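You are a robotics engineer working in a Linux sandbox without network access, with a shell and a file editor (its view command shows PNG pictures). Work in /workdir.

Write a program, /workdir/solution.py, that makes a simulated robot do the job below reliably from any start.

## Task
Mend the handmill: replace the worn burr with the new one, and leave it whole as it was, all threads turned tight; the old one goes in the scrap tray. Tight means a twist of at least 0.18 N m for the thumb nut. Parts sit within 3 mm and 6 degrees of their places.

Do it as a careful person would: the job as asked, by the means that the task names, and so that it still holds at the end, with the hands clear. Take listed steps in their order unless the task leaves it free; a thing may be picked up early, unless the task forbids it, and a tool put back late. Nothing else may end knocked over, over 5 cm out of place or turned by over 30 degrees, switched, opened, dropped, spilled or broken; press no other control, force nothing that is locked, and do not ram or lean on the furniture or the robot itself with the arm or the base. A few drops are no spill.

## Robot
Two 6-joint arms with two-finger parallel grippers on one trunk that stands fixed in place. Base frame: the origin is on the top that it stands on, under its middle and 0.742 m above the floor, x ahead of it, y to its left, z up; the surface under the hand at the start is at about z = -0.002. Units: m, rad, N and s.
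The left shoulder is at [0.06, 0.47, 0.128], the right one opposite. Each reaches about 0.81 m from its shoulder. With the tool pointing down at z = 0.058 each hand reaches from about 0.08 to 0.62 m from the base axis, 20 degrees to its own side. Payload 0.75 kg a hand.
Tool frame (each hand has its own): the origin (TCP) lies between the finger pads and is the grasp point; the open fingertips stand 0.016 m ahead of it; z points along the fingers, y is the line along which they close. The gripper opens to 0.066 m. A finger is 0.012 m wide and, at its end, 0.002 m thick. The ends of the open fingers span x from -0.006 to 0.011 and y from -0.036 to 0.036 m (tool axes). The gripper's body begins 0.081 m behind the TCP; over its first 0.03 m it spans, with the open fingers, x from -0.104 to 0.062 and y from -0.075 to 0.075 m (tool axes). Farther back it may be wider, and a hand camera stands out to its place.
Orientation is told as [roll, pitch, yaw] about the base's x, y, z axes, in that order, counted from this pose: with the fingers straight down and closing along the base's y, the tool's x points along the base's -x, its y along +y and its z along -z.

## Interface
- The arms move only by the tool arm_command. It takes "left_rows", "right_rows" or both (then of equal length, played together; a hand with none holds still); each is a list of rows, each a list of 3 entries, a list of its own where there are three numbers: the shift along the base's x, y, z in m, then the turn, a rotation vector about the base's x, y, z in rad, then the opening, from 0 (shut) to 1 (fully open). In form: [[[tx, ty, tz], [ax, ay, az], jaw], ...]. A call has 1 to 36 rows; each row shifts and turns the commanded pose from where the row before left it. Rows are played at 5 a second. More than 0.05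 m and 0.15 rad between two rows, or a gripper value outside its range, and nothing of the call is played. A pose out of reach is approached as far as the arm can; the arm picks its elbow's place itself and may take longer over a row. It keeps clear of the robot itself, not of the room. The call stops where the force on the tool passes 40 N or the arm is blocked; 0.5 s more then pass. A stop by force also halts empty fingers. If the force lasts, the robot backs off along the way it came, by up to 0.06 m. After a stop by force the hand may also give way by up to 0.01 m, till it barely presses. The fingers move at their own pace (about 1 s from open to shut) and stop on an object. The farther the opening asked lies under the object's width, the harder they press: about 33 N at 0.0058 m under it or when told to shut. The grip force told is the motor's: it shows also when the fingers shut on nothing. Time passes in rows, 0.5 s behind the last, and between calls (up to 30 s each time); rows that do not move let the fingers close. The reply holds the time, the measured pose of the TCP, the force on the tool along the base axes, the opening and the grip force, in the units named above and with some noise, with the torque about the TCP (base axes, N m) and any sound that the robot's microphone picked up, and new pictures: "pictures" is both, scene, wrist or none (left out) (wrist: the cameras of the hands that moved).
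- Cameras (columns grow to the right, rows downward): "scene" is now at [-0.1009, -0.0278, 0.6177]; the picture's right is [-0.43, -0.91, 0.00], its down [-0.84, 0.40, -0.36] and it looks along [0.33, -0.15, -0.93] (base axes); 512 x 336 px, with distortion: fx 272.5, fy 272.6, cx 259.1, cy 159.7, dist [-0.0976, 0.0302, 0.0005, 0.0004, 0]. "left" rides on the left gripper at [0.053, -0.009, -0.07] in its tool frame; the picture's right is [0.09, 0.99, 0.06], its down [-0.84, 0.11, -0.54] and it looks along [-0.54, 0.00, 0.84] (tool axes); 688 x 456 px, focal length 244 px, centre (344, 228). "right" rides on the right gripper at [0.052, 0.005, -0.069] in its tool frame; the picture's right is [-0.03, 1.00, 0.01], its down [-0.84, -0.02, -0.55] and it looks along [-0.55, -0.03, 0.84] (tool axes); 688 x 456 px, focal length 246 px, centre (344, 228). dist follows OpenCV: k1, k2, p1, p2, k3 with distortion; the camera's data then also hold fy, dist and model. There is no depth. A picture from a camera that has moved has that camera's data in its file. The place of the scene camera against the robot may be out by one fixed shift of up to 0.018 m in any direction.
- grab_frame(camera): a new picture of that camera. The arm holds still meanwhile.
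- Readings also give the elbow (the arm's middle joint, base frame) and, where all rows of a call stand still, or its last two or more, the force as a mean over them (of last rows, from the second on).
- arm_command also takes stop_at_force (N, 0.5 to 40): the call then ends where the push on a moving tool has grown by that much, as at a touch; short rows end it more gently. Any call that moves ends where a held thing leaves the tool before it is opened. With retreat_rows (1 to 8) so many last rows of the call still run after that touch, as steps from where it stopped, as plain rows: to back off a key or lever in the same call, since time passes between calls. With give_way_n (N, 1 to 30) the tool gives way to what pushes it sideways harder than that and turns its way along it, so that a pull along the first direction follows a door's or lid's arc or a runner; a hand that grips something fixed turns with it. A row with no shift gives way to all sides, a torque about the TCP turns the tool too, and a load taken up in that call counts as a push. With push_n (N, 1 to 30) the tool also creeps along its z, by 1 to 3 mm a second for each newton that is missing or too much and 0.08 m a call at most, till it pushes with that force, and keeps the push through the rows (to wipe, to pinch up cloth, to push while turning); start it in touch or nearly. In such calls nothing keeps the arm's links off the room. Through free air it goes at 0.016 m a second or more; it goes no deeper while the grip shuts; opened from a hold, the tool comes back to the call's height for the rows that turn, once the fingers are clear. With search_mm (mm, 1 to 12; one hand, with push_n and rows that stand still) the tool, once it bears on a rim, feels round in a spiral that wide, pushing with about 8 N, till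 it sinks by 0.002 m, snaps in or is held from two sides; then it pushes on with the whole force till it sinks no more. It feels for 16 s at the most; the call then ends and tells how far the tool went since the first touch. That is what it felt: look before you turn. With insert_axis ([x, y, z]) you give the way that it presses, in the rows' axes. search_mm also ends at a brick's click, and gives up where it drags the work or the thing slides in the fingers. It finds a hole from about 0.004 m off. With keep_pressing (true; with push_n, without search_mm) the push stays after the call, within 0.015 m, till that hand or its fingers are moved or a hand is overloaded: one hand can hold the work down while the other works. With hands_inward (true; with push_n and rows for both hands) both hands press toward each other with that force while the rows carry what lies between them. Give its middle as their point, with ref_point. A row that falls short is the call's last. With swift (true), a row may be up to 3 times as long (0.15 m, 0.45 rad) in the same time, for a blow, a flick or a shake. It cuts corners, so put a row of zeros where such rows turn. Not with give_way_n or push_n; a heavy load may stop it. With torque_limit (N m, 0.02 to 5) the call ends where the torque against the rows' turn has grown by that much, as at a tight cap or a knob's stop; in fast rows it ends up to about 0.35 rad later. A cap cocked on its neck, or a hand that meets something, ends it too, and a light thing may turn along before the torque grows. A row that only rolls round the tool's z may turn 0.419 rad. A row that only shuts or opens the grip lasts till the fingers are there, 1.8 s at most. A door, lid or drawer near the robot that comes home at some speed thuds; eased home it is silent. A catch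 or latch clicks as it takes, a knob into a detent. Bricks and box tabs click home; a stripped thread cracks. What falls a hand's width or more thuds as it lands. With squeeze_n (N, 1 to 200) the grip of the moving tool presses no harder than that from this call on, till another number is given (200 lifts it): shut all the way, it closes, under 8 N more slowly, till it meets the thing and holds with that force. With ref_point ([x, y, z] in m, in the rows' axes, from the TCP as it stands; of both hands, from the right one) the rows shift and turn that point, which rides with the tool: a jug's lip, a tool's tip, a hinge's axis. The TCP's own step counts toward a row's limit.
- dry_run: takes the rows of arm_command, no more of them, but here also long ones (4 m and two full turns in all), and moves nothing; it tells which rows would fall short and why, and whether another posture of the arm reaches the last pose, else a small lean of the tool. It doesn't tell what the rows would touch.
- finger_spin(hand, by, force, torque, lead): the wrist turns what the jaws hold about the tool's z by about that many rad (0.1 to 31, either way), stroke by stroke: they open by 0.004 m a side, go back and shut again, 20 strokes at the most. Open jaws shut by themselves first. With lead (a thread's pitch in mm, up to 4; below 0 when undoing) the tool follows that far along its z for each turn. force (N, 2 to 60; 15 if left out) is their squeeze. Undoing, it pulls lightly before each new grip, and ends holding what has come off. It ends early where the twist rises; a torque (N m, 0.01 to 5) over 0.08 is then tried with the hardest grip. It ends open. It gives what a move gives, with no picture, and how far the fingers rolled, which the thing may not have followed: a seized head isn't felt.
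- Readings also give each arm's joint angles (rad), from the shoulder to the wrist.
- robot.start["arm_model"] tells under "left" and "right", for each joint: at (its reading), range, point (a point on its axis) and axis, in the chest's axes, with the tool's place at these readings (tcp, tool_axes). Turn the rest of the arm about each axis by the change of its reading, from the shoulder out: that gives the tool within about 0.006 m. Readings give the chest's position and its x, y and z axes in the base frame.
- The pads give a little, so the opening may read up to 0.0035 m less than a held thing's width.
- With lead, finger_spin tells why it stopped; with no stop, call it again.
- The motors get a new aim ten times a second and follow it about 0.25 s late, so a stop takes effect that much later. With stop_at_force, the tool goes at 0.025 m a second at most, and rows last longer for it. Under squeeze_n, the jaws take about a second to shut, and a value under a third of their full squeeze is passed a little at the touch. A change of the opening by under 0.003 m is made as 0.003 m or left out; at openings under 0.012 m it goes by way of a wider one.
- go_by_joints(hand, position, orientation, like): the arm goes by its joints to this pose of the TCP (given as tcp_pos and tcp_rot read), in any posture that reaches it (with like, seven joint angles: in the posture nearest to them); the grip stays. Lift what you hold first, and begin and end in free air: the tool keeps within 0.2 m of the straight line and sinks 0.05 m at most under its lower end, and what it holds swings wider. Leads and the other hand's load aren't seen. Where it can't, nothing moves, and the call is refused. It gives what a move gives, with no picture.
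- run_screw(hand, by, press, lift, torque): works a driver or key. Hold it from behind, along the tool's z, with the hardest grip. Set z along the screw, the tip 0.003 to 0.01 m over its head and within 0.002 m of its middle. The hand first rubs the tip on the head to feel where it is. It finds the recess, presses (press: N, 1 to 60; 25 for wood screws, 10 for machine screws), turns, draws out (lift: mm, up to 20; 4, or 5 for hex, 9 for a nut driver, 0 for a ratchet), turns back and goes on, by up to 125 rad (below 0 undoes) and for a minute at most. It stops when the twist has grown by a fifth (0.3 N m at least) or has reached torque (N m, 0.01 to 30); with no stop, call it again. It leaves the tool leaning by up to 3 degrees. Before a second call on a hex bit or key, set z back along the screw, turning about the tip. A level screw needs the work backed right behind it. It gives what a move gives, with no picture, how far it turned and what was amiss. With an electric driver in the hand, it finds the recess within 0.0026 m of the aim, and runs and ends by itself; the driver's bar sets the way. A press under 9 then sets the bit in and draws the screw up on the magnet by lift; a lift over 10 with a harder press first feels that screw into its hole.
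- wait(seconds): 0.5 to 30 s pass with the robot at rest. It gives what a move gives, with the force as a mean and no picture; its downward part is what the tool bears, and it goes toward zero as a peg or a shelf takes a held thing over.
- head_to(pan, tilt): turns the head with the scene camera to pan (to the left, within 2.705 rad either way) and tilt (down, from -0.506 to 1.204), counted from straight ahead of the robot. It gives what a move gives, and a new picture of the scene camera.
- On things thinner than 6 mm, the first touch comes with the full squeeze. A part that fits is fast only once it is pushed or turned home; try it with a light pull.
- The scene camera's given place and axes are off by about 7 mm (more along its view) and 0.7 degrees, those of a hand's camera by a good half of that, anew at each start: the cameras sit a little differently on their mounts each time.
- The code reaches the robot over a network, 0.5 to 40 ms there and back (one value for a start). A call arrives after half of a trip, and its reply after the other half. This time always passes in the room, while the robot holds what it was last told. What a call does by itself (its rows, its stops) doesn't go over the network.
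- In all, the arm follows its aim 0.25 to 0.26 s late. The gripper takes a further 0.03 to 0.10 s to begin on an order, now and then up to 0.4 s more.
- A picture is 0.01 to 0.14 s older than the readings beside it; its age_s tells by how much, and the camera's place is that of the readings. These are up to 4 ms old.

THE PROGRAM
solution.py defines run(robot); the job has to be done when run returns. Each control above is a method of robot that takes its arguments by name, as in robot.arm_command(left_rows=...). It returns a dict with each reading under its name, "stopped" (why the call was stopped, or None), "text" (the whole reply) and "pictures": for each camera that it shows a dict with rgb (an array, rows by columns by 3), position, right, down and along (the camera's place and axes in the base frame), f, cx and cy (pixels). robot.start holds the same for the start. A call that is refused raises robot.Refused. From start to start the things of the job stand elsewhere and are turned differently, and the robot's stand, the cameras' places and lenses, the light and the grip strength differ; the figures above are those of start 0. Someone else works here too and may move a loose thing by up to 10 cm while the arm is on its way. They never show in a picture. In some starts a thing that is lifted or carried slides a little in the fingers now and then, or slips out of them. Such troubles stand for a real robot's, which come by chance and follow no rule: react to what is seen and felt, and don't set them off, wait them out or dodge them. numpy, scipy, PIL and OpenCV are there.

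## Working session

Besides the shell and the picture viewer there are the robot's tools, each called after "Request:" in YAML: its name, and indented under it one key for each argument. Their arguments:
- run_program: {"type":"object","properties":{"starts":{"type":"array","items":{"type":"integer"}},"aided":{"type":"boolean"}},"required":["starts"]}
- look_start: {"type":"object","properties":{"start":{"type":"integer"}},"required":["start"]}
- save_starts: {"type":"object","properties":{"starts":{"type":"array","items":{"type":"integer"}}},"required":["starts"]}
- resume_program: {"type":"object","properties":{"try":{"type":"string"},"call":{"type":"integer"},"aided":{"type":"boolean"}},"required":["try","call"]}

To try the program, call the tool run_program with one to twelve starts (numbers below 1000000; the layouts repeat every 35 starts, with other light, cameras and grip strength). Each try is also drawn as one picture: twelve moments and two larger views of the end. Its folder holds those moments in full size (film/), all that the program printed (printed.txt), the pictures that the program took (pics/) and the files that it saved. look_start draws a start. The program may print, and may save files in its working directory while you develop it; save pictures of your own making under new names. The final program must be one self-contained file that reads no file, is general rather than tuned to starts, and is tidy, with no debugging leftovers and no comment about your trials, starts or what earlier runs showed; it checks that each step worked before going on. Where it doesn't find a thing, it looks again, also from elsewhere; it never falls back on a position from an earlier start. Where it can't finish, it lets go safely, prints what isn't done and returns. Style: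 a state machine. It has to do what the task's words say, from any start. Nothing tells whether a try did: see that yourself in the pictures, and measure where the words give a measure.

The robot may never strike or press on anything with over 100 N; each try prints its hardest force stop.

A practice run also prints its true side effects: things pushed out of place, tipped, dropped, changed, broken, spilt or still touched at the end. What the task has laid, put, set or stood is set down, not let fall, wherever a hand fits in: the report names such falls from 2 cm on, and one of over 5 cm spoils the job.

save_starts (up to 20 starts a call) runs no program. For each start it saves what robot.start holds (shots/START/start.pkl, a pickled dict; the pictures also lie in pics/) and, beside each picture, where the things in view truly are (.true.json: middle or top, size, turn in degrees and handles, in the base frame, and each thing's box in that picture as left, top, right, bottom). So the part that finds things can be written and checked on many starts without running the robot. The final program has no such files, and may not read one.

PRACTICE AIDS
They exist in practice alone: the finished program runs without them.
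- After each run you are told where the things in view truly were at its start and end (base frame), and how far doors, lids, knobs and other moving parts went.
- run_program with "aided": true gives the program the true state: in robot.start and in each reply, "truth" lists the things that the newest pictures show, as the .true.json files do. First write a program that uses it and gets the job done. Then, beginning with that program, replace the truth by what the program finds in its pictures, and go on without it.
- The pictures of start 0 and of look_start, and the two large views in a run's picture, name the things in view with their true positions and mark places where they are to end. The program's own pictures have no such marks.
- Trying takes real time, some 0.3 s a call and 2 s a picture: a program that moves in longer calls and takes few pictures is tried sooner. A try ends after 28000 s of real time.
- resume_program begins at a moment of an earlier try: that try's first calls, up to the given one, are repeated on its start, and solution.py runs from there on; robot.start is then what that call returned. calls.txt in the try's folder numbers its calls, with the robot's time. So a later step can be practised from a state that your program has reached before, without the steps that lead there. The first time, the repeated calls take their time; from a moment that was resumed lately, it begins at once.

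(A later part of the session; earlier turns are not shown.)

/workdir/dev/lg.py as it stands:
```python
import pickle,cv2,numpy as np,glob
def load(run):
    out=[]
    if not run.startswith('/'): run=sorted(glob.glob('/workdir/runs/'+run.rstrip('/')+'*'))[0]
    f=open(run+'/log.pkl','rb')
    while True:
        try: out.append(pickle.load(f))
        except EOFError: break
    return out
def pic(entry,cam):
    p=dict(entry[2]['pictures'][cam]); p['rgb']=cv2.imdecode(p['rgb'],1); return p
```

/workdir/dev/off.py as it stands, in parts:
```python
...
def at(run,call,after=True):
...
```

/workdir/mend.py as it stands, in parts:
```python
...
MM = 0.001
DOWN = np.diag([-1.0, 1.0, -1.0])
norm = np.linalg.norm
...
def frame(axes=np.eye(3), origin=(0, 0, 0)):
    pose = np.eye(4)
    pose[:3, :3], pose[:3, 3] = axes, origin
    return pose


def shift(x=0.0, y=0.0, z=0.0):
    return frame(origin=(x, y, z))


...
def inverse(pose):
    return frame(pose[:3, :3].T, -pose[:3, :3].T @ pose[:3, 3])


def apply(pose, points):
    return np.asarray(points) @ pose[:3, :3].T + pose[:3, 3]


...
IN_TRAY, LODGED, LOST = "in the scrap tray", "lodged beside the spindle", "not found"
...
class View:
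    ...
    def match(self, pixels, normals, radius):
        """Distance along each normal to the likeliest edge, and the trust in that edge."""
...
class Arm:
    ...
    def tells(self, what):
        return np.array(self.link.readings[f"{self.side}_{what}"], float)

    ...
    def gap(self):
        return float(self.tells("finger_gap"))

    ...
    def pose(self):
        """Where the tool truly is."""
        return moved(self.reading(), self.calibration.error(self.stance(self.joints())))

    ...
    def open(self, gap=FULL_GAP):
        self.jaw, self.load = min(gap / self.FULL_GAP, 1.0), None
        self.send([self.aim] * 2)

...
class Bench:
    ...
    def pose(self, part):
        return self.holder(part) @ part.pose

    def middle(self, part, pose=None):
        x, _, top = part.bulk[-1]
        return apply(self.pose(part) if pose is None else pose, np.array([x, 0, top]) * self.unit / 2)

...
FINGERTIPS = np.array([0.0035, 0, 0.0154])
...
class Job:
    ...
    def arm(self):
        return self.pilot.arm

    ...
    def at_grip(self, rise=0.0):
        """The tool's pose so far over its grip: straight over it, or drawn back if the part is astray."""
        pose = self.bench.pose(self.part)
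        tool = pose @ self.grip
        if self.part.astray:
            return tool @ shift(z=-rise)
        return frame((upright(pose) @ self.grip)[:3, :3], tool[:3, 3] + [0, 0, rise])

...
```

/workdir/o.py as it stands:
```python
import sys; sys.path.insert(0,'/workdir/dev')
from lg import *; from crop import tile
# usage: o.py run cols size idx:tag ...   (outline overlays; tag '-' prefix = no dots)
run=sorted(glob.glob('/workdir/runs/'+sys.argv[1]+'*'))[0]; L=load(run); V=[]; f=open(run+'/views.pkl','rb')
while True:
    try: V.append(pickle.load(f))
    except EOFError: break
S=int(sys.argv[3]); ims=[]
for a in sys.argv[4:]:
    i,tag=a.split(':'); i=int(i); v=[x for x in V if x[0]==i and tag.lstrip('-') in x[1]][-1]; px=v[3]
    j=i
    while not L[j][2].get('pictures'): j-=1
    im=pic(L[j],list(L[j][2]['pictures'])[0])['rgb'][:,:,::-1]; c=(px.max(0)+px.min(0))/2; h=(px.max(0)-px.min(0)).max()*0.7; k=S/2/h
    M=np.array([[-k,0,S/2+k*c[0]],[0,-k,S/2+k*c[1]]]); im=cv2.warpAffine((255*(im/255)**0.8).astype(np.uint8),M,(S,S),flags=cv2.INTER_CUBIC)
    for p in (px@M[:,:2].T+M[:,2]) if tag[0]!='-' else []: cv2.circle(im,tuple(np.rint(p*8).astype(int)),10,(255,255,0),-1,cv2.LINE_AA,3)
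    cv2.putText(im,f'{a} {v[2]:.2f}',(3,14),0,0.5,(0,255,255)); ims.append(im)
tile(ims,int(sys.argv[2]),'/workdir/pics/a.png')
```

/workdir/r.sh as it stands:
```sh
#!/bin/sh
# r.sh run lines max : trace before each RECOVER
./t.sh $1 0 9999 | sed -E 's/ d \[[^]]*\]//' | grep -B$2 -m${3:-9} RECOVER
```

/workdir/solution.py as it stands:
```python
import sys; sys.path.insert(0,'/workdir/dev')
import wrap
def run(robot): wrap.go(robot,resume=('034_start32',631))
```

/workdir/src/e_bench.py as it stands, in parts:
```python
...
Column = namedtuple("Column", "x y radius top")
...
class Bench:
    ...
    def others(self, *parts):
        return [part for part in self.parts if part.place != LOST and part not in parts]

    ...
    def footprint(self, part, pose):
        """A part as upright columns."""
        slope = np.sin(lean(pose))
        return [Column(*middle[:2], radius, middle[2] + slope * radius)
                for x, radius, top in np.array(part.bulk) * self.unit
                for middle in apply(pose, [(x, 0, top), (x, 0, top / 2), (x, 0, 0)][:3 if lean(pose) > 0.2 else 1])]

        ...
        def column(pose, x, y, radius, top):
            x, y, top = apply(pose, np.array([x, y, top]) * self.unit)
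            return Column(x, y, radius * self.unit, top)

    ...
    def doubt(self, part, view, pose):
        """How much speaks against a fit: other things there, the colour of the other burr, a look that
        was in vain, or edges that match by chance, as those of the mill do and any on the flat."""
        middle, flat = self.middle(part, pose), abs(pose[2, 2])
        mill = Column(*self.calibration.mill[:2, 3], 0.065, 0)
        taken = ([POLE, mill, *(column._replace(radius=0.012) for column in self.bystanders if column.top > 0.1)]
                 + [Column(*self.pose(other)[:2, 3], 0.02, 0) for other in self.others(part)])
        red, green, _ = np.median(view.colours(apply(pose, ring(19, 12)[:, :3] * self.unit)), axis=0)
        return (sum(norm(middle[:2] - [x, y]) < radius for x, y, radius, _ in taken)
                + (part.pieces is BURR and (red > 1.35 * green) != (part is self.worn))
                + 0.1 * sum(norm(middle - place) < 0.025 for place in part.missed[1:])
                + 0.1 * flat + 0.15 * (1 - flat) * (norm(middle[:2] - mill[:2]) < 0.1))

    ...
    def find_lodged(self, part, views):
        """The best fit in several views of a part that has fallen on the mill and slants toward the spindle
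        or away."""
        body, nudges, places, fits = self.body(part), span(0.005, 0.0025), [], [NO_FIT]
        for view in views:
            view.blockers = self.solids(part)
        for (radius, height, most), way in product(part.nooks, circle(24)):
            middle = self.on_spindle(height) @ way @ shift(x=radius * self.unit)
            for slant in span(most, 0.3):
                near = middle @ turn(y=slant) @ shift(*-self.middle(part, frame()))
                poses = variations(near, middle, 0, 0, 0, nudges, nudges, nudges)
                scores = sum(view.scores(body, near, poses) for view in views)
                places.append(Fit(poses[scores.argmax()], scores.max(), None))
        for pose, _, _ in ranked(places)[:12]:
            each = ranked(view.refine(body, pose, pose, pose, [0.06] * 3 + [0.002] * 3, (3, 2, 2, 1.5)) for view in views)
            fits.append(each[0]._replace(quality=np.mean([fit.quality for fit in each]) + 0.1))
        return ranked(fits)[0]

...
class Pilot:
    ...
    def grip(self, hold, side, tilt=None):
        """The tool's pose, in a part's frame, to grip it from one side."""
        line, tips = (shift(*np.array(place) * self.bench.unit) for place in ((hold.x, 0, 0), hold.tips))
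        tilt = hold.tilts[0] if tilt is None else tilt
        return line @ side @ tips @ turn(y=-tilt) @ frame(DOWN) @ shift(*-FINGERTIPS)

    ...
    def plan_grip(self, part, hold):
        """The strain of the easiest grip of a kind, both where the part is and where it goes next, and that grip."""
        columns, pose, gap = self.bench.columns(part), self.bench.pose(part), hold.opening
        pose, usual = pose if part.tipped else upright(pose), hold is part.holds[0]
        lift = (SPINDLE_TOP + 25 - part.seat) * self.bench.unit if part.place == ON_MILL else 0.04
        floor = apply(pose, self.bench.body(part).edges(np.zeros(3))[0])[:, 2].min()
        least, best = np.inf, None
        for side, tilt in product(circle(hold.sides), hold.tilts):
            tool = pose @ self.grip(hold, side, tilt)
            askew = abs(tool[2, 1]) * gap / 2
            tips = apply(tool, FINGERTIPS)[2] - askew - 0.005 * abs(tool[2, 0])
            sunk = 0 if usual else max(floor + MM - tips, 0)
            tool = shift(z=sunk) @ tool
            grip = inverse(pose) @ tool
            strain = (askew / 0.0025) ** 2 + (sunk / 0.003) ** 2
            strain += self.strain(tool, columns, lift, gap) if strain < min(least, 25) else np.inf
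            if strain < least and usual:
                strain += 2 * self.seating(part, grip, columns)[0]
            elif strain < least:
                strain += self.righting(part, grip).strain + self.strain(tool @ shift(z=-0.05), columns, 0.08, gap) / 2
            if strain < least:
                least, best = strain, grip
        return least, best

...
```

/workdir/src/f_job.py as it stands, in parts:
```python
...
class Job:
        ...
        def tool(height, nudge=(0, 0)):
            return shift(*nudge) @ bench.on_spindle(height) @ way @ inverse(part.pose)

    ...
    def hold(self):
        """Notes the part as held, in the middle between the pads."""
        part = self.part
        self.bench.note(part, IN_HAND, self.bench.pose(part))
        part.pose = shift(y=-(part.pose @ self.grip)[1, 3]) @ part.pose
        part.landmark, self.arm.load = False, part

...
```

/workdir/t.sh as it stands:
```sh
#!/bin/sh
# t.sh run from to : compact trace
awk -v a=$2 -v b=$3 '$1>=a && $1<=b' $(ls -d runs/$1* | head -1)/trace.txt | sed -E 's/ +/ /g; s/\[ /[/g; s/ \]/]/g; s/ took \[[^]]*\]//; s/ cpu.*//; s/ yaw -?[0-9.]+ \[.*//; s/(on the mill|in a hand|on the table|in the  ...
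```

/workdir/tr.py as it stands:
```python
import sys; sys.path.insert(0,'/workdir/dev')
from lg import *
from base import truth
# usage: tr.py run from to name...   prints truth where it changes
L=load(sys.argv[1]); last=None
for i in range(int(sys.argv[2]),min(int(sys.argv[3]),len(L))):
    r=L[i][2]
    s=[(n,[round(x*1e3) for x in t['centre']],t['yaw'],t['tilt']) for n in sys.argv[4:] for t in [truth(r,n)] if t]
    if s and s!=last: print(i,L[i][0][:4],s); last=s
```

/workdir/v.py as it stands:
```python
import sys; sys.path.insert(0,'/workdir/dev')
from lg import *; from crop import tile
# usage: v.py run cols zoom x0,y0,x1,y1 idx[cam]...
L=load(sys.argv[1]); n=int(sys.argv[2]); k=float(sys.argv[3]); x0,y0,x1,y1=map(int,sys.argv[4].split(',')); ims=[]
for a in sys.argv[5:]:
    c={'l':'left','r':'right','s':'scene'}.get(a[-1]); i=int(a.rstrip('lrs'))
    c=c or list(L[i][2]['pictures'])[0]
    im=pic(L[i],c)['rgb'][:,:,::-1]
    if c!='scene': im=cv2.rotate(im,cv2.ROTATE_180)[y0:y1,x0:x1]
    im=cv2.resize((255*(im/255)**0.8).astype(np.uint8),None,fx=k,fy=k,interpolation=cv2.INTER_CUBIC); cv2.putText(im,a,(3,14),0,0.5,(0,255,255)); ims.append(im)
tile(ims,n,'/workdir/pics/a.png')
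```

```bash
cd /workdir && python3 v.py 035 3 1.3 170,100,520,420 46 50 59; export OMP_NUM_THREADS=1; cat > /tmp/c.py <<'E'
import sys; sys.path.insert(0,'/workdir/dev')
from off import *
np.set_printoptions(precision=2)
for c in 50,51:
  job,b,v=at('035',c); H=inverse(b.pose(b.hopper)); print(b.unit, job.arm.tells('ft_force'), job.arm.gap())
  for T in job.at_grip(), job.arm.pose():
    T=H@T; print(T[:3,:3].T.round(2).tolist(), apply(T,FINGERTIPS)/b.unit, apply(H,b.middle(b.nut))/b.unit)
    for s in 1,-1:
        p=apply(T,np.array([[x,s*(19.9+o),z] for x,o,z in [(-1.4,0,15),(8.9,0,15),(-1.4,2.4,15),(8.9,2.4,15),(-6.5,8.8,0),(12,8.8,0),(-6.5,1.5,0),(12,1.5,0)]])*1e-3)/b.unit
        print('   ',np.c_[np.hypot(p[:,0],p[:,1]),p[:,2]].round().tolist())
E
python3 /tmp/c.py
```

```text
0.001052115548019727 [ 7.6  4.  17.4] 0.0408
[[-0.32, 0.71, -0.63], [0.91, 0.42, 0.01], [0.27, -0.57, -0.77]] [-10.52  17.28  73.09] [-9.75 15.6  73.22]
    [[24.0, 77.0], [29.0, 70.0], [25.0, 77.0], [31.0, 70.0], [33.0, 91.0], [43.0, 80.0], [28.0, 91.0], [40.0, 80.0]]
    [[27.0, 76.0], [32.0, 70.0], [29.0, 76.0], [34.0, 70.0], [37.0, 90.0], [46.0, 79.0], [32.0, 90.0], [42.0, 79.0]]
[[-0.36, 0.67, -0.64], [0.87, 0.49, 0.02], [0.33, -0.55, -0.76]] [-16.43  29.71  88.19] [-9.75 15.6  73.22]
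    [[36.0, 92.0], [43.0, 86.0], [37.0, 92.0], [44.0, 86.0], [45.0, 106.0], [57.0, 95.0], [41.0, 106.0], [54.0, 95.0]]
    [[36.0, 91.0], [42.0, 85.0], [37.0, 91.0], [43.0, 85.0], [45.0, 105.0], [57.0, 94.0], [42.0, 105.0], [54.0, 94.0]]
0.001052115548019727 [ 3.5 12.4 21. ] 0.0411
[[-0.32, 0.71, -0.63], [0.91, 0.42, 0.01], [0.27, -0.57, -0.77]] [-10.52  17.28  73.09] [-9.75 15.6  73.22]
    [[24.0, 77.0], [29.0, 70.0], [25.0, 77.0], [31.0, 70.0], [33.0, 91.0], [43.0, 80.0], [28.0, 91.0], [40.0, 80.0]]
    [[27.0, 76.0], [32.0, 70.0], [29.0, 76.0], [34.0, 70.0], [37.0, 90.0], [46.0, 79.0], [32.0, 90.0], [42.0, 79.0]]
[[-0.33, 0.7, -0.64], [0.89, 0.45, 0.03], [0.31, -0.56, -0.77]] [-16.1   29.15  88.23] [-9.75 15.6  73.22]
    [[35.0, 92.0], [41.0, 86.0], [36.0, 92.0], [43.0, 86.0], [44.0, 106.0], [55.0, 95.0], [40.0, 106.0], [52.0, 95.0]]
    [[36.0, 91.0], [42.0, 85.0], [37.0, 91.0], [44.0, 85.0], [46.0, 105.0], [57.0, 93.0], [42.0, 105.0], [53.0, 94.0]]
```

View /workdir/pics/a.png

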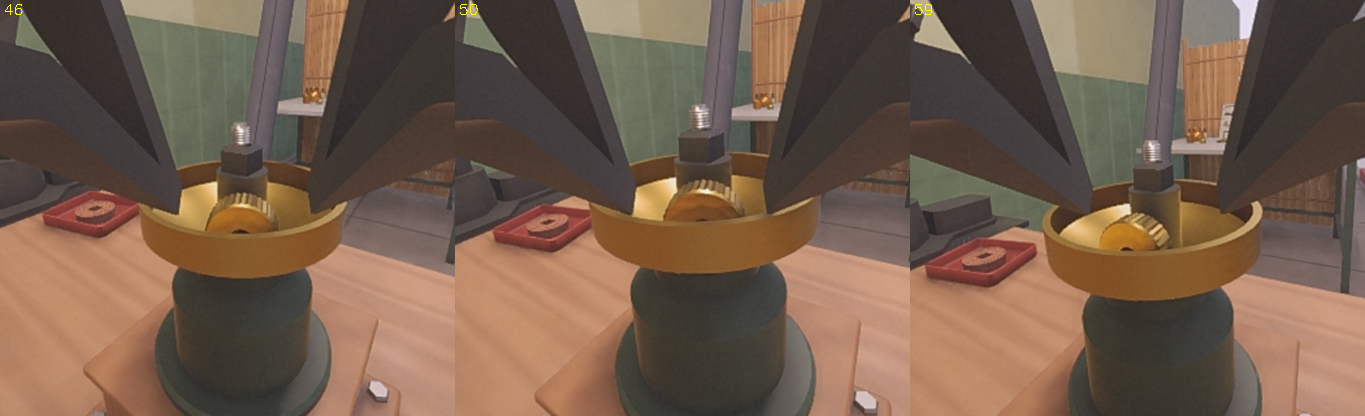

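```bash
cd /workdir && grep -n "beyond" src/e_bench.py src/f_job.py; cat > /tmp/e.py <<'E'
import sys; sys.path.insert(0,'/workdir'); from ed import *
sub('e','''@ frame(DOWN) @ shift(*-FINGERTIPS)''','''@ frame(DOWN) @ shift(*[0, 0, hold.beyond * MM] - FINGERTIPS)''')
sub('e','''for fit in each]) + 0.1))''','''for fit in each]) + 0.15))''')
sub('e','''            strain = (askew / 0.0025) ** 2 + (sunk / 0.003) ** 2
''','''            strain = (askew / 0.0025) ** 2 + (sunk / 0.003) ** 2 + (part.place == LODGED) * (norm(tool[:2, 2]) / 0.07) ** 2
''')
sub('e','''                 + [Column(*self.pose(other)[:2, 3], 0.02, 0) for other in self.others(part)])''',
'''                 + [column._replace(radius=column.radius + 0.004)
                    for other in self.others(part) for column in self.footprint(other, self.pose(other))])''')
E
python3 /tmp/e.py; sh build.sh; cat dev/t_right.py
```

```text
src/e_bench.py:372:        beyond, distances = (0.07, (0.25, 0.32)) if self.arm.load else (0.0, (0.2, 0.25, 0.32))
src/e_bench.py:373:        self.travel(self.easiest(*([vantage(target @ way @ shift(x=beyond), 0.1, distance) for way in circle(12)]
"""kinematic dry run of the planner on all layouts"""
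import sys,pickle,time,os; sys.path.insert(0,'/workdir/dev'); sys.path.insert(0,'/workdir')
from mend import *; from dims import D; from crop import tile
np.set_printoptions(precision=2,suppress=True,linewidth=190)
class Fake:
    class Refused(Exception): pass
    def __init__(s,st): s.start=st; s.r=dict(st); s.ch={h:Chain(st,h) for h in('left','right')}; s.rows=0
    def head_to(s,**k): return s.r
    def arm_command(s,**k):
        for h in s.ch:
            for d,w,j in k.get(h+'_rows',[]):
                assert norm(d)<.05 and norm(w)<.15,(d,w); s.rows+=1
                T=moved(frame(Rotation.from_euler('xyz',s.r[h+'_tcp_rot']).as_matrix()@DOWN,s.r[h+'_tcp_pos']),np.r_[w,d]); q=np.array(s.r[h+'_joint angles']); q[Chain.JOINTS]=s.ch[h].solve(T,q[Chain.JOINTS])
                s.r.update({h+'_tcp_pos':T[:3,3],h+'_tcp_rot':Rotation.from_matrix(T[:3,:3]@DOWN).as_euler('xyz'),h+'_joint angles':q,h+'_finger_gap':max(j*.066,.02),'stopped':None,'text':''})
        return s.r
M=pickle.load(open('/tmp/m.pkl','rb')); ims=[]
for s in eval(sys.argv[1]):
    st=pickle.load(open(f'/workdir/shots/{s}/start.pkl','rb')); job=Job(Fake(st)); b=job.bench; T=D[s]; z=T['leaflet']['foot_top_z'][0]; t=time.time()
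    b.calibration.start_at(shift(*T['brass hopper']['centre'][:2],z)@turn(z=np.radians(T['brass hopper']['yaw']))); b.calibration.unit=(T['brass hopper']['foot_top_z'][1]-z)/153.7
    v=b.scene(); b.map_table(v,M[s]); b.note(b.new,ON_TABLE,shift(*T['new burr']['centre'][:2],z)@turn(z=np.radians(T['new burr']['yaw']))); o=[]; what='survey'
    rng=np.random.default_rng(s+100); job.goal=ON_TABLE; job.take_turn(); keep=dict(b.link.robot.r)
    for part in b.parts[:5]:
      for rest in list(part.rests):
        while True:
            P=shift(*b.calibration.mill[:3,3])@turn(z=rng.uniform(0,6.3))@shift(x=rng.uniform(.1,.22))@turn(z=rng.uniform(0,6.3))@b.resting(part,turn(x=rest))
            c=b.columns(part)
            if P[0,3]>0 and all((np.hypot(c[:,0]-f.x,c[:,1]-f.y)-c[:,2]).min()>f.radius for f in b.footprint(part,P)): break
        part.tipped=abs(rest); b.note(part,ON_TABLE,P); job.part=part; o=[f'{part.name[:3]}{rest:.1f} {P[:2,3]}']; t=time.time()
        b.link.robot.r.update(keep)
        for a in b.arms.values(): a.aim=a.reading()
        try:
            for k in range(6):
                job.choose_grip(); pilot=job.pilot; arm=pilot.arm
                if not part.astray: break
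                w='go'; arm.open(part.hold.opening); pilot.travel(job.at_grip(job.hover())); arm.settle(job.at_grip()); l0=np.pi-lean(arm.pose()); job.hold(); arm.glide(shift(z=.04)@arm.pose())
                w='park'; v.blockers=b.solids(); P=pilot.plan_parking(part,TableMap(v,z)); pilot.travel(shift(z=.03)@P@inverse(part.pose)); arm.settle(P@inverse(part.pose))
                o.append(f'{part.side[0]} {l0:.1f}/{np.pi-lean(arm.pose()):.1f}>{lean(P):.1f} {P[:2,3]}'); b.note(part,ON_TABLE,P); arm.open(part.hold.opening); arm.glide(shift(z=job.hover())@arm.pose())
                part.tipped=min(part.rests,key=lambda r:abs(r-lean(P))); w='next'
                ax=np.cross(P[:3,2],[0,0,1])+1e-9; b.note(part,ON_TABLE,shift(*b.middle(part)[:2],z)@b.resting(part,turn(*ax/norm(ax)*(lean(P)-part.tipped))@frame(P[:3,:3])) if part.tipped else shift(*P[:2,3],z)@turn(z=heading(P)))
            else: o.append('FAIL loop')
        except Trouble as e: o.append(f'FAIL {w} {e}'); job.arm.load=None
        part.tipped=0; part.hold=part.holds[0]; b.note(part,LOST,P)
        print(s,*o,f't{time.time()-t:.0f}',flush=True)
```

Request:
resume_program:
  try: "034_start32"
  call: 631
  aided: true

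```text
start 32: the simulator could not run this start; take another
```

```bash
cd /workdir && ls runs | tail -3; sed -i "s/'034_start32',631/'034_start30',136/" solution.py; free -m | head -2; df -h /workdir | tail -1
```

```text
034_start5
035_start32
036_start32
               total        used        free      shared  buff/cache   available
Mem:            3984         333        3181          13         704        3651
/dev/vda        252G  9.6G   72G  12% /
```

Request:
resume_program:
  try: "034_start30"
  call: 136
  aided: true

```text
start 30: the program ran to its end; ended at 1418 s after 622 calls; force stops 1, the hardest at 40 N; side effects: none; picture: runs/037_start30/film.png
truly, at the start (base frame, m): new burr middle [0.352, -0.332, 0.002], turned -47.0 degrees; runner with its shaft middle [0.197, 0.021, 0.123], turned -95.0 degrees; brass hopper middle [0.197, 0.021, 0.104], turned -95.0 degrees; crank middle [0.194, -0.018, 0.174], turned -95.0 degrees; thumb nut middle [0.197, 0.021, 0.172], turned -95.0 degrees; scrap tray top [0.024, -0.301, 0.0], turned -83.0 degrees; sealed herb jar middle [0.49, -0.383, 0.068], turned -135.0 degrees; sealed herb jar middle [0.543, -0.24, 0.068], turned -49.0 degrees; sealed herb jar middle [0.503, -0.511, 0.068], turned -101.0 degrees; leaflet middle [0.513, 0.22, 0.121], turned -97.0 degrees; scrap tray middle [0.024, -0.301, 0.007], turned -83.0 degrees
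truly, at the end (base frame, m): runner with its shaft middle [0.196, 0.021, 0.123], turned -6.0 degrees; brass hopper middle [0.198, 0.02, 0.104], turned -107.0 degrees; crank middle [0.191, -0.017, 0.174], turned -98.0 degrees; thumb nut middle [0.197, 0.021, 0.172], turned -76.0 degrees; worn burr middle [0.022, -0.302, 0.006], turned 150.0 degrees; scrap tray top [0.024, -0.301, 0.0], turned -83.0 degrees; sealed herb jar middle [0.49, -0.383, 0.068], turned -135.0 degrees; scrap tray middle [0.024, -0.301, 0.007], turned -83.0 degrees; sealed herb jar middle [0.503, -0.511, 0.068], turned -101.0 degrees; leaflet middle [0.513, 0.22, 0.121], turned -97.0 degrees
Trouble: the crank slipped out of the fingers.
Trouble: the left arm cannot reach there.
Trouble: the runner slipped out of the fingers.
Trouble: the right arm was held up: stopped in row 11 (right hand): the force on the tool passed its limit at 40 N (the readings are from after the stop); the commanded pose is now the measured one.
Trouble: the runner did not stay where it was put.
The thumb nut took a twist of 0.33 N m.
The handmill is mended.
```

```bash
cd /workdir && ./r.sh 037 9 | cut -c1-130; ls runs/036_start32; tail -3 runs/036_start32/trace.txt
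```

```text
18 settle 3 [-4.1 -2.8 0.2 -0.2 -0.5 0.9]
19 shut 0.0122 32.8
19 LIFT crank clock 351.8
20 push [3.1 -3.2 2.9 0.4 -0.2 -1.5] F [0.3 0. -2.9] h 201.5
21 settle 1 [-3.2 0.4 1.3 -0.5 -0.9 -0.3]
22 mill l q0.63 raw [8.4 9.4 -7.5 1.6 -1.2 -0.3] unit 0.972
22 crank q0.70 [30.2 0.1 6.4] r[-179.7 -18.1 179.9] ERR [-0.4 -1.8 0.2] yaw -0 tilt 6/7
22 PARK crank clock 354.9
26 ! ['heard: thud', 'stopped in row 12 (left hand): the held thing left the tool; the commanded pose is now the measured one']
26 RECOVER crank clock 367.8
--
80 LIFT thumb nut clock 443.8
81 push [0.6 0.4 9.9 -0. -0.3 -1.5] F [-0.7 0.9 -1.9] h 201.5
82 settle 1 [-2.3 -0.7 8.8 -0. -1.1 -1.5]
83 mill l q0.73 raw [5.5 6.2 3.5 1.3 -0.7 0.1] unit 0.972
83 thumb nut q0.31 [4.5 0.1 19.] r[179.8 0.1 -0.2] ERR [-2.1 -2.6 1.] yaw 10 tilt 5/36
83 thumb nut q0.31 [4.5 0.1 19.] r[179.8 0.1 -0.2] ERR [-2.1 -2.6 1.] yaw 10 tilt 5/36
83 PARK thumb nut clock 447.9
88 thumb nut q0.37 [4.5 0.1 19.] r[179.8 0.1 -0.2] ERR [1.1 -2.2 1.8] yaw 9 tilt 0/34
88 thumb nut q0.57 [7.5 0.4 24.] r[179.6 30.2 -1.1] ERR [1.8 -2.8 -4.2] yaw 10 tilt 30/34
88 RECOVER thumb nut clock 459.3
--
178 settle 3 [2.1 -1.8 1.4 -0.3 1. 0.1]
179 shut 0.0222 33.3
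179 LIFT runner clock 608.4
180 push [-23.1 5.4 -2.3 -0.4 -1.5 -12.5] F [-0.6 0.3 -6.3] h 190.1
183 settle 3 [6.8 -2.5 4.6 0. 0. 1.5]
184 mill r q0.72 raw [0.2 0.9 12.3 -0. 0.4 -0.5] unit 0.971
184 runner q0.71 [25.2 0.5 51.4] r[178.9 26. -1.] ERR [0.4 1.1 -0.3] yaw -1 tilt 3/3
184 PARK runner clock 616.6
188 ! ['heard: thud', 'stopped in row 11 (right hand): the held thing left the tool; the commanded pose is now the measured one']
188 RECOVER runner clock 632.3
--
246 push [-6.4 8.4 6.4 -0.8 -1.2 -5.5] F [0.8 -0.3 0.1] h 35.5
247 settle 1 [-6.5 7.5 3.4 -0.8 -1.1 -5.5]
248 runner q0.36 [26.8 0.2 51.1] r[171.7 27.7 -17.1] ERR [2.5 0.7 33.9] yaw 15 tilt 0/1
248 runner q0.32 [26.8 0.2 51.1] r[171.7 27.7 -17.1] ERR [2.5 0.7 33.9] yaw 15 tilt 0/1
248 PARK runner clock 774.0
251 runner q0.31 [26.8 0.2 51.1] r[171.7 27.7 -17.1] ERR [-1.4 -3.4 34.2] yaw 15 tilt 2/3
251 runner q0.27 [26.8 0.2 51.1] r[171.7 27.7 -17.1] ERR [-1.4 -3.4 34.2] yaw 15 tilt 2/3
252 settle 1 [60.9 -38.9 -19.8 7.3 6.9 21.9]
253 ! ['stopped in row 11 (right hand): the force on the tool passed its limit at 40 N (the readings are from after the stop); the
253 RECOVER runner clock 793.2
--
260 runner q0.29 [26.8 0.2 51.1] r[171.7 27.7 -17.1] ERR [-0.6 1.1 31.6] yaw 15 tilt 1/5
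260 runner q0.29 [26.8 0.2 51.1] r[171.7 27.7 -17.1] ERR [-0.6 1.1 31.6] yaw 15 tilt 1/5
261 settle 1 [66.3 -17.6 -12.9 4.6 10.9 22.9]
262 push [82.9 -21.2 -14.5 4.7 13.5 27.6] F [1. -12.8 35.8] h 33.8
263 push [0.3 -0.8 2.5 -0.7 0.7 0.3] F [0.7 1.3 -2.8] h 34.2
263 RELEASE runner clock 809.8
264 push [2.1 -2.8 -0.2 -0.2 0.5 0.1] F [1.2 0.9 -1.5] h 34.2
266 CHECK runner clock 814.8
267 runner q0.21 [149.3 -132.5 26.9] r[3.6 3.5 -60.6] ERR [-1.8 0.5 32.4] yaw 15 tilt 5/0
267 RECOVER runner clock 814.8
ck.pkl
log.pkl
pics
printed.txt
solution.py
trace.txt
views.pkl
75    cand thumb nut [(0.59, array([ 80.3, 310.4,   8.7]), 89), (0.59, array([ 80.8, 310.5,   7.7]), 89)] ([0.071, 0.306, 0.014], 90)
75    cand thumb nut [(0.58, array([ 80.5, 310.4,   8.4]), 89)] ([0.071, 0.306, 0.014], 90)
78    face left 0.074 0.305
```

```bash
cd /workdir && ./t.sh 037 186 246 | sed -E 's/ d \[[^]]*\]//' | grep -v -E ' mill |push|settle' | cut -c1-140; ./t.sh 037 70 110 | sed -E 's/ d \[[^]]*\]//' | grep -v -E ' mill |push|settle' | cut -c1-140;
```

```text
188 ! ['heard: thud', 'stopped in row 11 (right hand): the held thing left the tool; the commanded pose is now the measured one']
188 RECOVER runner clock 632.3
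190 SEEK runner clock 635.6
196 face right 0.282 -0.143
198 cand runner [] ([0.4, -0.149, 0.013], 103)
198 cand runner [] ([0.4, -0.149, 0.013], 103)
198 cand runner [(0.24, array([252.5, -67.5, 23.4]), 105), (0.23, array([251.9, -69.4, 25.4]), 107)] ([0.4, -0.149, 0.013], 103)
200 face right 0.403 -0.16
202 cand runner [] ([0.4, -0.149, 0.013], 103)
202 cand runner [(0.63, array([407.3, -184.3, 20.1]), 103), (0.59, array([407.9, -184.2, 20.2]), 104)] ([0.4, -0.149, 0.013], 103)
202 cand runner [(0.63, array([407.3, -184.3, 20.1]), 103), (0.59, array([407.9, -184.2, 20.2]), 104)] ([0.4, -0.149, 0.013], 103)
202 APPROACH runner clock 667.8
206 runner q0.68 [408.8 -184.8 19.9] r[103.5 -5.6 -164.6] ERR [0.3 -0.4 -0.7] yaw -42 tilt 103/103
206 TAKE runner clock 682.8
209 runner q0.73 [408.5 -185. 19.5] r[102.8 -10.4 -165.3] ERR [-0.3 -0.5 -0.5] yaw -42 tilt 103/103
212 shut 0.0204 32.6
212 LIFT runner clock 690.5
216 runner q0.70 [39.4 0.1 26.6] r[-120.3 16.7 80.4] ERR [-0.3 0.2 -0.9] yaw -41 tilt 103/103
216 PARK runner clock 694.9
219 runner q0.79 [39.5 -0. 26.5] r[-120.1 17.3 80.1] ERR [-0.6 0.4 -0.2] yaw -2 tilt 11/11
228 RELEASE runner clock 732.5
231 SEEK runner clock 736.3
231 face right 0.289 -0.144
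234 cand runner [(0.6, array([295.3, -147.6, -8.]), 0)] ([0.297, -0.151, 0.037], 0)
234 cand runner [(0.3, array([288. , -162.5, 14.4]), 100), (0.29, array([283.1, -162.1, 21.]), 103)] ([0.297, -0.151, 0.037], 0)
234 cand runner [(0.3, array([288. , -162.5, 14.4]), 100), (0.24, array([305.2, -143.3, 22.9]), 106)] ([0.297, -0.151, 0.037], 0)
234 APPROACH runner clock 745.3
239 runner q0.69 [293.3 -148. -7.7] r[-0.2 -0.2 15.6] ERR [-0.9 0.6 -2.] yaw -0 tilt 0/0
239 TAKE runner clock 763.6
242 runner q0.67 [293.7 -148.2 -6.3] r[-0.2 -0.3 16.] ERR [-0.6 0.3 -0.7] yaw 0 tilt 0/0
245 shut 0.0211 33.2
245 LIFT runner clock 770.9
73 thumb nut lodged beside the spindle q0.73 [207.2 42.3 119.4] r[3.9 -0.9 40.3] ERR [-1.5 -3.2 -3.8] yaw -9 tilt 4/8
73 TAKE thumb nut clock 436.5
76 thumb nut lodged beside the spindle q0.61 [207.3 42.5 119.6] r[4.8 -1.6 40.2] ERR [-1.2 -3.2 -3.3] yaw -9 tilt 5/8
80 shut 0.0263 33.7
80 LIFT thumb nut clock 443.8
83 thumb nut q0.31 [4.5 0.1 19.] r[179.8 0.1 -0.2] ERR [-2.1 -2.6 1.] yaw 10 tilt 5/36
83 thumb nut q0.31 [4.5 0.1 19.] r[179.8 0.1 -0.2] ERR [-2.1 -2.6 1.] yaw 10 tilt 5/36
83 PARK thumb nut clock 447.9
88 thumb nut q0.37 [4.5 0.1 19.] r[179.8 0.1 -0.2] ERR [1.1 -2.2 1.8] yaw 9 tilt 0/34
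88 thumb nut q0.57 [7.5 0.4 24.] r[179.6 30.2 -1.1] ERR [1.8 -2.8 -4.2] yaw 10 tilt 30/34
88 RECOVER thumb nut clock 459.3
88 LIFT thumb nut clock 459.3
91 thumb nut q0.75 [9.3 0.4 21.2] r[179.4 35.7 -1.] ERR [1.8 -1.6 -1.7] yaw 10 tilt 36/35
91 PARK thumb nut clock 462.9
94 thumb nut q0.80 [10. 0.2 20.1] r[179.3 36.2 -0.9] ERR [-1.9 -0.8 0.2] yaw -15 tilt 2/2
102 RELEASE thumb nut clock 485.1
105 SEEK thumb nut clock 489.2
105 face left 0.192 0.168
107 cand thumb nut [(0.61, array([195.1, 166.4, -11.5]), 0)] ([0.195, 0.166, 0.003], 0)
107 cand thumb nut [(0.39, array([201.5, 157.1, -1.5]), 85), (0.39, array([201.4, 156.4, -2.5]), 85)] ([0.195, 0.166, 0.003], 0)
107 cand thumb nut [(0.35, array([195.9, 165.5, 5.]), 179), (0.34, array([195.6, 165.9, 5.9]), 179)] ([0.195, 0.166, 0.003], 0)
107 APPROACH thumb nut clock 495.5
```

```bash
cd /workdir && python3 tr.py 037 241 250 runner; ./t.sh 037 239 248 | cut -c1-140; python3 o.py 037 3 460 242:runner 248:runner 251:runner
```

```text
241 arm_ [('runner', [297, -151, 37], -164.0, 0)]
245 arm_ [('runner', [297, -150, 37], -163.0, 0)]
246 arm_ [('runner', [293, -152, 37], -179.0, 1)]
239 runner q0.69 d [3.9 -3.3 -18. -2. -0.4 0.3] [293.3 -148. -7.7] r[-0.2 -0.2 15.6] ERR [-0.9 0.6 -2.] yaw -0 tilt 0/0
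239 TAKE runner clock 763.6
240 settle 1 [4.5 0.7 -0.2 1.4 -1.3 -0.4]
242 runner q0.67 d [1.7 -1.7 7.9 0.4 -0.2 1.4] [293.7 -148.2 -6.3] r[-0.2 -0.3 16.] ERR [-0.6 0.3 -0.7] yaw 0 tilt 0/0
244 settle 2 [-0.5 1.7 2.3 0.1 0.1 0.3]
245 shut 0.0211 33.2
245 LIFT runner clock 770.9
246 push [-6.4 8.4 6.4 -0.8 -1.2 -5.5] F [0.8 -0.3 0.1] h 35.5
247 settle 1 [-6.5 7.5 3.4 -0.8 -1.1 -5.5]
248 runner q0.36 d [0. 0. 0. 0. 0. 0.] [26.8 0.2 51.1] r[171.7 27.7 -17.1] ERR [2.5 0.7 33.9] yaw 15 tilt 0/1
248 runner q0.32 d [0. 0. 0. 0. 0. 0.] [26.8 0.2 51.1] r[171.7 27.7 -17.1] ERR [2.5 0.7 33.9] yaw 15 tilt 0/1
248 PARK runner clock 774.0
```

View /workdir/pics/a.png

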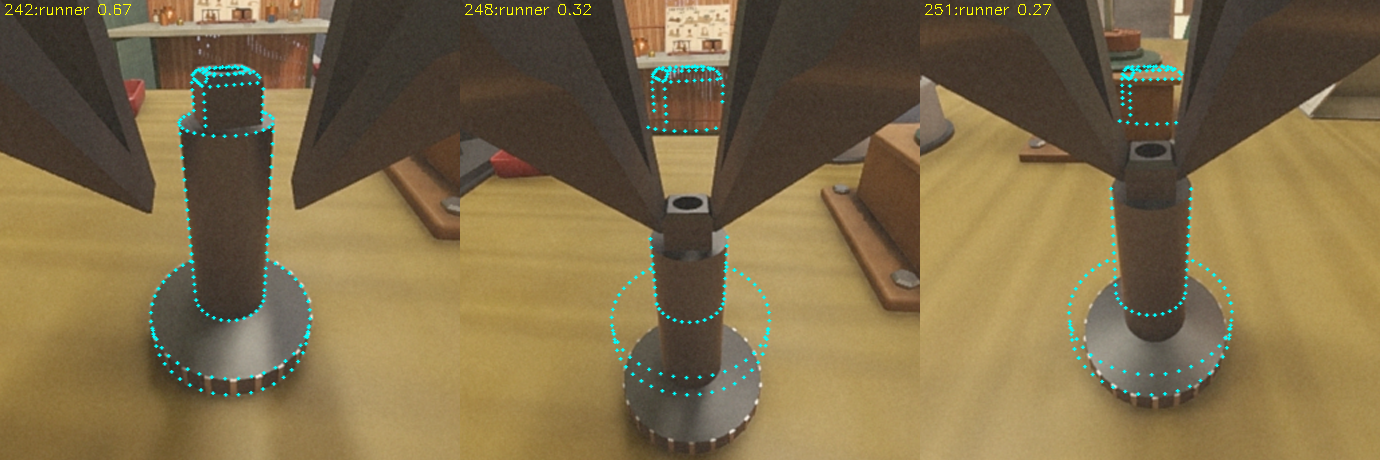

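```bash
cd /workdir && cat > /tmp/q2.py <<'E'
import re,glob,numpy as np,collections,sys
T=collections.defaultdict(list)
for f in sorted(glob.glob('/workdir/runs/'+sys.argv[1]+'*/trace.txt')):
    for l in open(f):
        m=re.match(r'(\d+) +(.*?) in a hand q([\d.]+) d \[(.*?)\]',l)
        if m:
            d=np.array(m[4].split(),float); T[m[2]].append((float(m[3]),round(np.linalg.norm(d[:3])),round(np.linalg.norm(d[3:]),1),f.split('/')[3].replace('start','')+':'+m[1]))
for k,v in T.items():
    print(k,len(v)); print('  q',*[f'{x[0]}@{x[3]}' for x in sorted(v)[:7]]); print('  rot',*[f'{x[1]}@{x[3]}' for x in sorted(v,key=lambda x:-x[1])[:6]]); print('  sh',*[f'{x[2]}@{x[3]}' for x in sorted(v,key=lambda x:-x[2])[:6]])
E
python3 /tmp/q2.py 03
```

```text
thumb nut 140
  q 0.31@037_30:83 0.31@037_30:83 0.33@032_30:151 0.33@032_30:151 0.37@037_30:88 0.42@032_31:126 0.42@032_31:126
  rot 527@037_30:88 111@036_32:56 100@032_30:148 99@032_31:158 95@037_30:91 54@032_3:94
  sh 5.8@037_30:88 5.7@036_32:56 4.0@030_14:106 3.4@034_5:107 3.2@037_30:91 3.0@034_34:506
crank 161
  q 0.36@032_34:191 0.54@034_31:645 0.59@034_31:620 0.6@034_31:625 0.62@034_31:577 0.63@034_31:650 0.64@034_31:603
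  rot 388@032_34:191 117@034_31:645 109@031_26:121 86@034_31:650 76@032_34:229 73@032_34:537
  sh 37.5@032_34:191 9.2@034_31:645 7.4@034_31:650 6.6@032_34:537 4.7@034_31:171 4.1@034_31:603
hopper 158
  q 0.19@032_33:487 0.19@034_32:553 0.2@034_32:545 0.21@032_33:492 0.22@034_3:226 0.23@034_32:538 0.27@032_33:500
  rot 90@032_34:457 89@032_33:451 83@032_33:506 74@034_3:226 73@032_34:254 73@034_32:562
  sh 13.2@034_3:226 7.8@032_34:457 6.4@032_31:583 5.9@031_25:358 5.5@032_33:451 5.4@032_33:506
runner 140
  q 0.22@037_30:257 0.27@037_30:251 0.27@037_30:257 0.29@037_30:260 0.29@037_30:260 0.31@037_30:251 0.32@037_30:248
  rot 143@030_12:197 143@034_3:261 133@032_3:239 133@034_34:354 132@030_12:297 132@032_3:390
  sh 6.0@032_31:555 5.9@032_34:307 5.8@034_32:280 4.7@030_19:229 4.7@032_34:423 3.5@030_19:353
worn burr 54
  q 0.61@034_31:382 0.63@034_34:266 0.63@031_25:243 0.64@034_34:260 0.65@032_31:453 0.65@031_25:236 0.66@030_17:238
  rot 81@034_34:260 61@034_31:382 42@030_23:241 35@030_21:205 27@030_19:256 25@030_12:228
  sh 5.3@034_31:382 2.7@032_31:460 2.5@034_31:375 2.2@034_32:312 1.8@030_23:241 1.7@032_31:453
new burr 76
  q 0.5@034_32:413 0.51@034_31:422 0.53@032_31:515 0.56@037_30:364 0.57@030_21:248 0.58@030_18:267 0.58@030_23:271
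  rot 40@032_31:515 40@034_34:300 27@032_31:504 23@030_18:254 21@034_31:408 14@030_24:265
  sh 6.1@032_31:515 2.2@034_34:300 0.8@034_32:413 0.7@034_32:383 0.6@032_33:355 0.5@030_19:302
```

```bash
cd /workdir && grep -h "hopper in a hand" runs/030*/trace.txt runs/031*/trace.txt | sed -E 's/.* q([0-9.]+) .*/\1/' | sort | head -8 | tr '\n' ' '; ./t.sh 034_start3 215 240 | grep -E 'hopper|shut' | cut -c1-150;  ./t.sh 034_start32 500 570 | grep -E 'hopper|shut|!' | sed -E 's/ d \[[^]]*\]//' | cut -c1-150; python3 o.py 034_start32 3 400 538:hopper 553:hopper
```

```text
0.81 0.83 0.83 0.84 0.84 0.84 0.84 0.85 218 hopper q0.83 d [-2.1 -3. 0. 0.2 -0.2 0.1] [0.2 0.2 0.1] r[0.2 -0.1 0.] ERR [0.1 -0.1 0.7] yaw -0 tilt 0/0
218 TAKE hopper clock 439.1
221 hopper q0.81 d [2.3 2.7 -0. -0.2 0.1 -0.1] [0.1 -0. -0.] r[0. 0. 0.] ERR [-0. -0.1 0.6] yaw -0 tilt 0/0
223 shut 0.002 31.8
223 LIFT hopper clock 445.1
226 hopper q0.22 d [0. 0. 0. 0. 0. 0.] [28.6 -42.1 81.8] r[174.7 -19.6 -163.9] ERR [-3.9 -1. 12.] yaw -1 tilt 0/4
226 hopper q0.87 d [27.9 -66.6 17.6 6.5 1.5 -11.4] [31.8 -35.4 92.7] r[179. -21. -164.9] ERR [-0.1 -0.6 0.5] yaw 0 tilt 4/4
226 PARK hopper clock 451.1
231 hopper q0.87 d [9.5 -7.8 -0.3 0.7 0.7 -0.5] [32. -34.4 93.1] r[179.7 -21.2 -164.9] ERR [-0.5 0.6 1.2] yaw 0 tilt 1/1
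240 RELEASE hopper clock 473.0
510 APPROACH hopper clock 969.5
514 hopper q0.89 [38.4 198.6 -1.2] r[0. 0. -100.] ERR [0.5 1.5 0.6] yaw 12 tilt 0/0
514 TAKE hopper clock 977.3
517 hopper q0.83 [38.8 198.1 -1.1] r[0.1 -0.1 -100.] ERR [0.9 1.1 0.7] yaw 12 tilt 0/0
519 shut 0.0031 33.3
519 LIFT hopper clock 982.5
520 ! ['stopped in row 7 (left hand): the held thing left the tool; the commanded pose is now the measured one']
520 RECOVER hopper clock 984.8
522 SEEK hopper clock 987.9
524 cand hopper [(0.86, array([42.7, 199.1, -1.3]), 0)] ([0.039, 0.202, 0.043], 0)
524 APPROACH hopper clock 989.8
529 hopper q0.90 [42.2 198.7 -1.4] r[0.1 -0.1 0.] ERR [0.3 0.5 0.5] yaw -13 tilt 0/0
529 TAKE hopper clock 1001.5
532 hopper q0.91 [42. 198.6 -1.3] r[0.1 -0. 0.] ERR [0.2 0.4 0.6] yaw -13 tilt 0/0
534 shut 0.0024 33.2
534 LIFT hopper clock 1007.0
538 hopper q0.23 [30.4 -45.7 88.3] r[174.9 -19.4 -164.1] ERR [6.3 -3.5 5.5] yaw -5 tilt 0/7
538 hopper q0.36 [30.4 -45.7 88.3] r[174.9 -19.4 -164.1] ERR [6.3 -3.5 5.5] yaw -5 tilt 0/7
538 MOUNT hopper clock 1011.1
545 hopper q0.20 [30.4 -45.7 88.3] r[174.9 -19.4 -164.1] ERR [-3.8 -5.6 5.4] yaw -5 tilt 0/7
545 hopper q0.36 [30.4 -45.7 88.3] r[174.9 -19.4 -164.1] ERR [-3.8 -5.6 5.4] yaw -5 tilt 0/7
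553 hopper q0.19 [30.4 -45.7 88.3] r[174.9 -19.4 -164.1] ERR [-3.2 -5.1 5.6] yaw -5 tilt 0/7
553 hopper q0.30 [30.4 -45.7 88.3] r[174.9 -19.4 -164.1] ERR [-3.2 -5.1 5.6] yaw -5 tilt 0/7
562 hopper q0.89 [32.8 -41.9 89.7] r[177.3 -17.6 -161.7] ERR [0.1 0.2 0.3] yaw -8 tilt 3/3
566 RELEASE hopper clock 1050.8
569 CHECK hopper clock 1054.8
570 hopper q0.90 [-0.1 1. 0.2] r[-0. 0. -0.] ERR [0. 0. 0.5] yaw -7 tilt 0/0
570 CHOOSE hopper clock 1054.8
```

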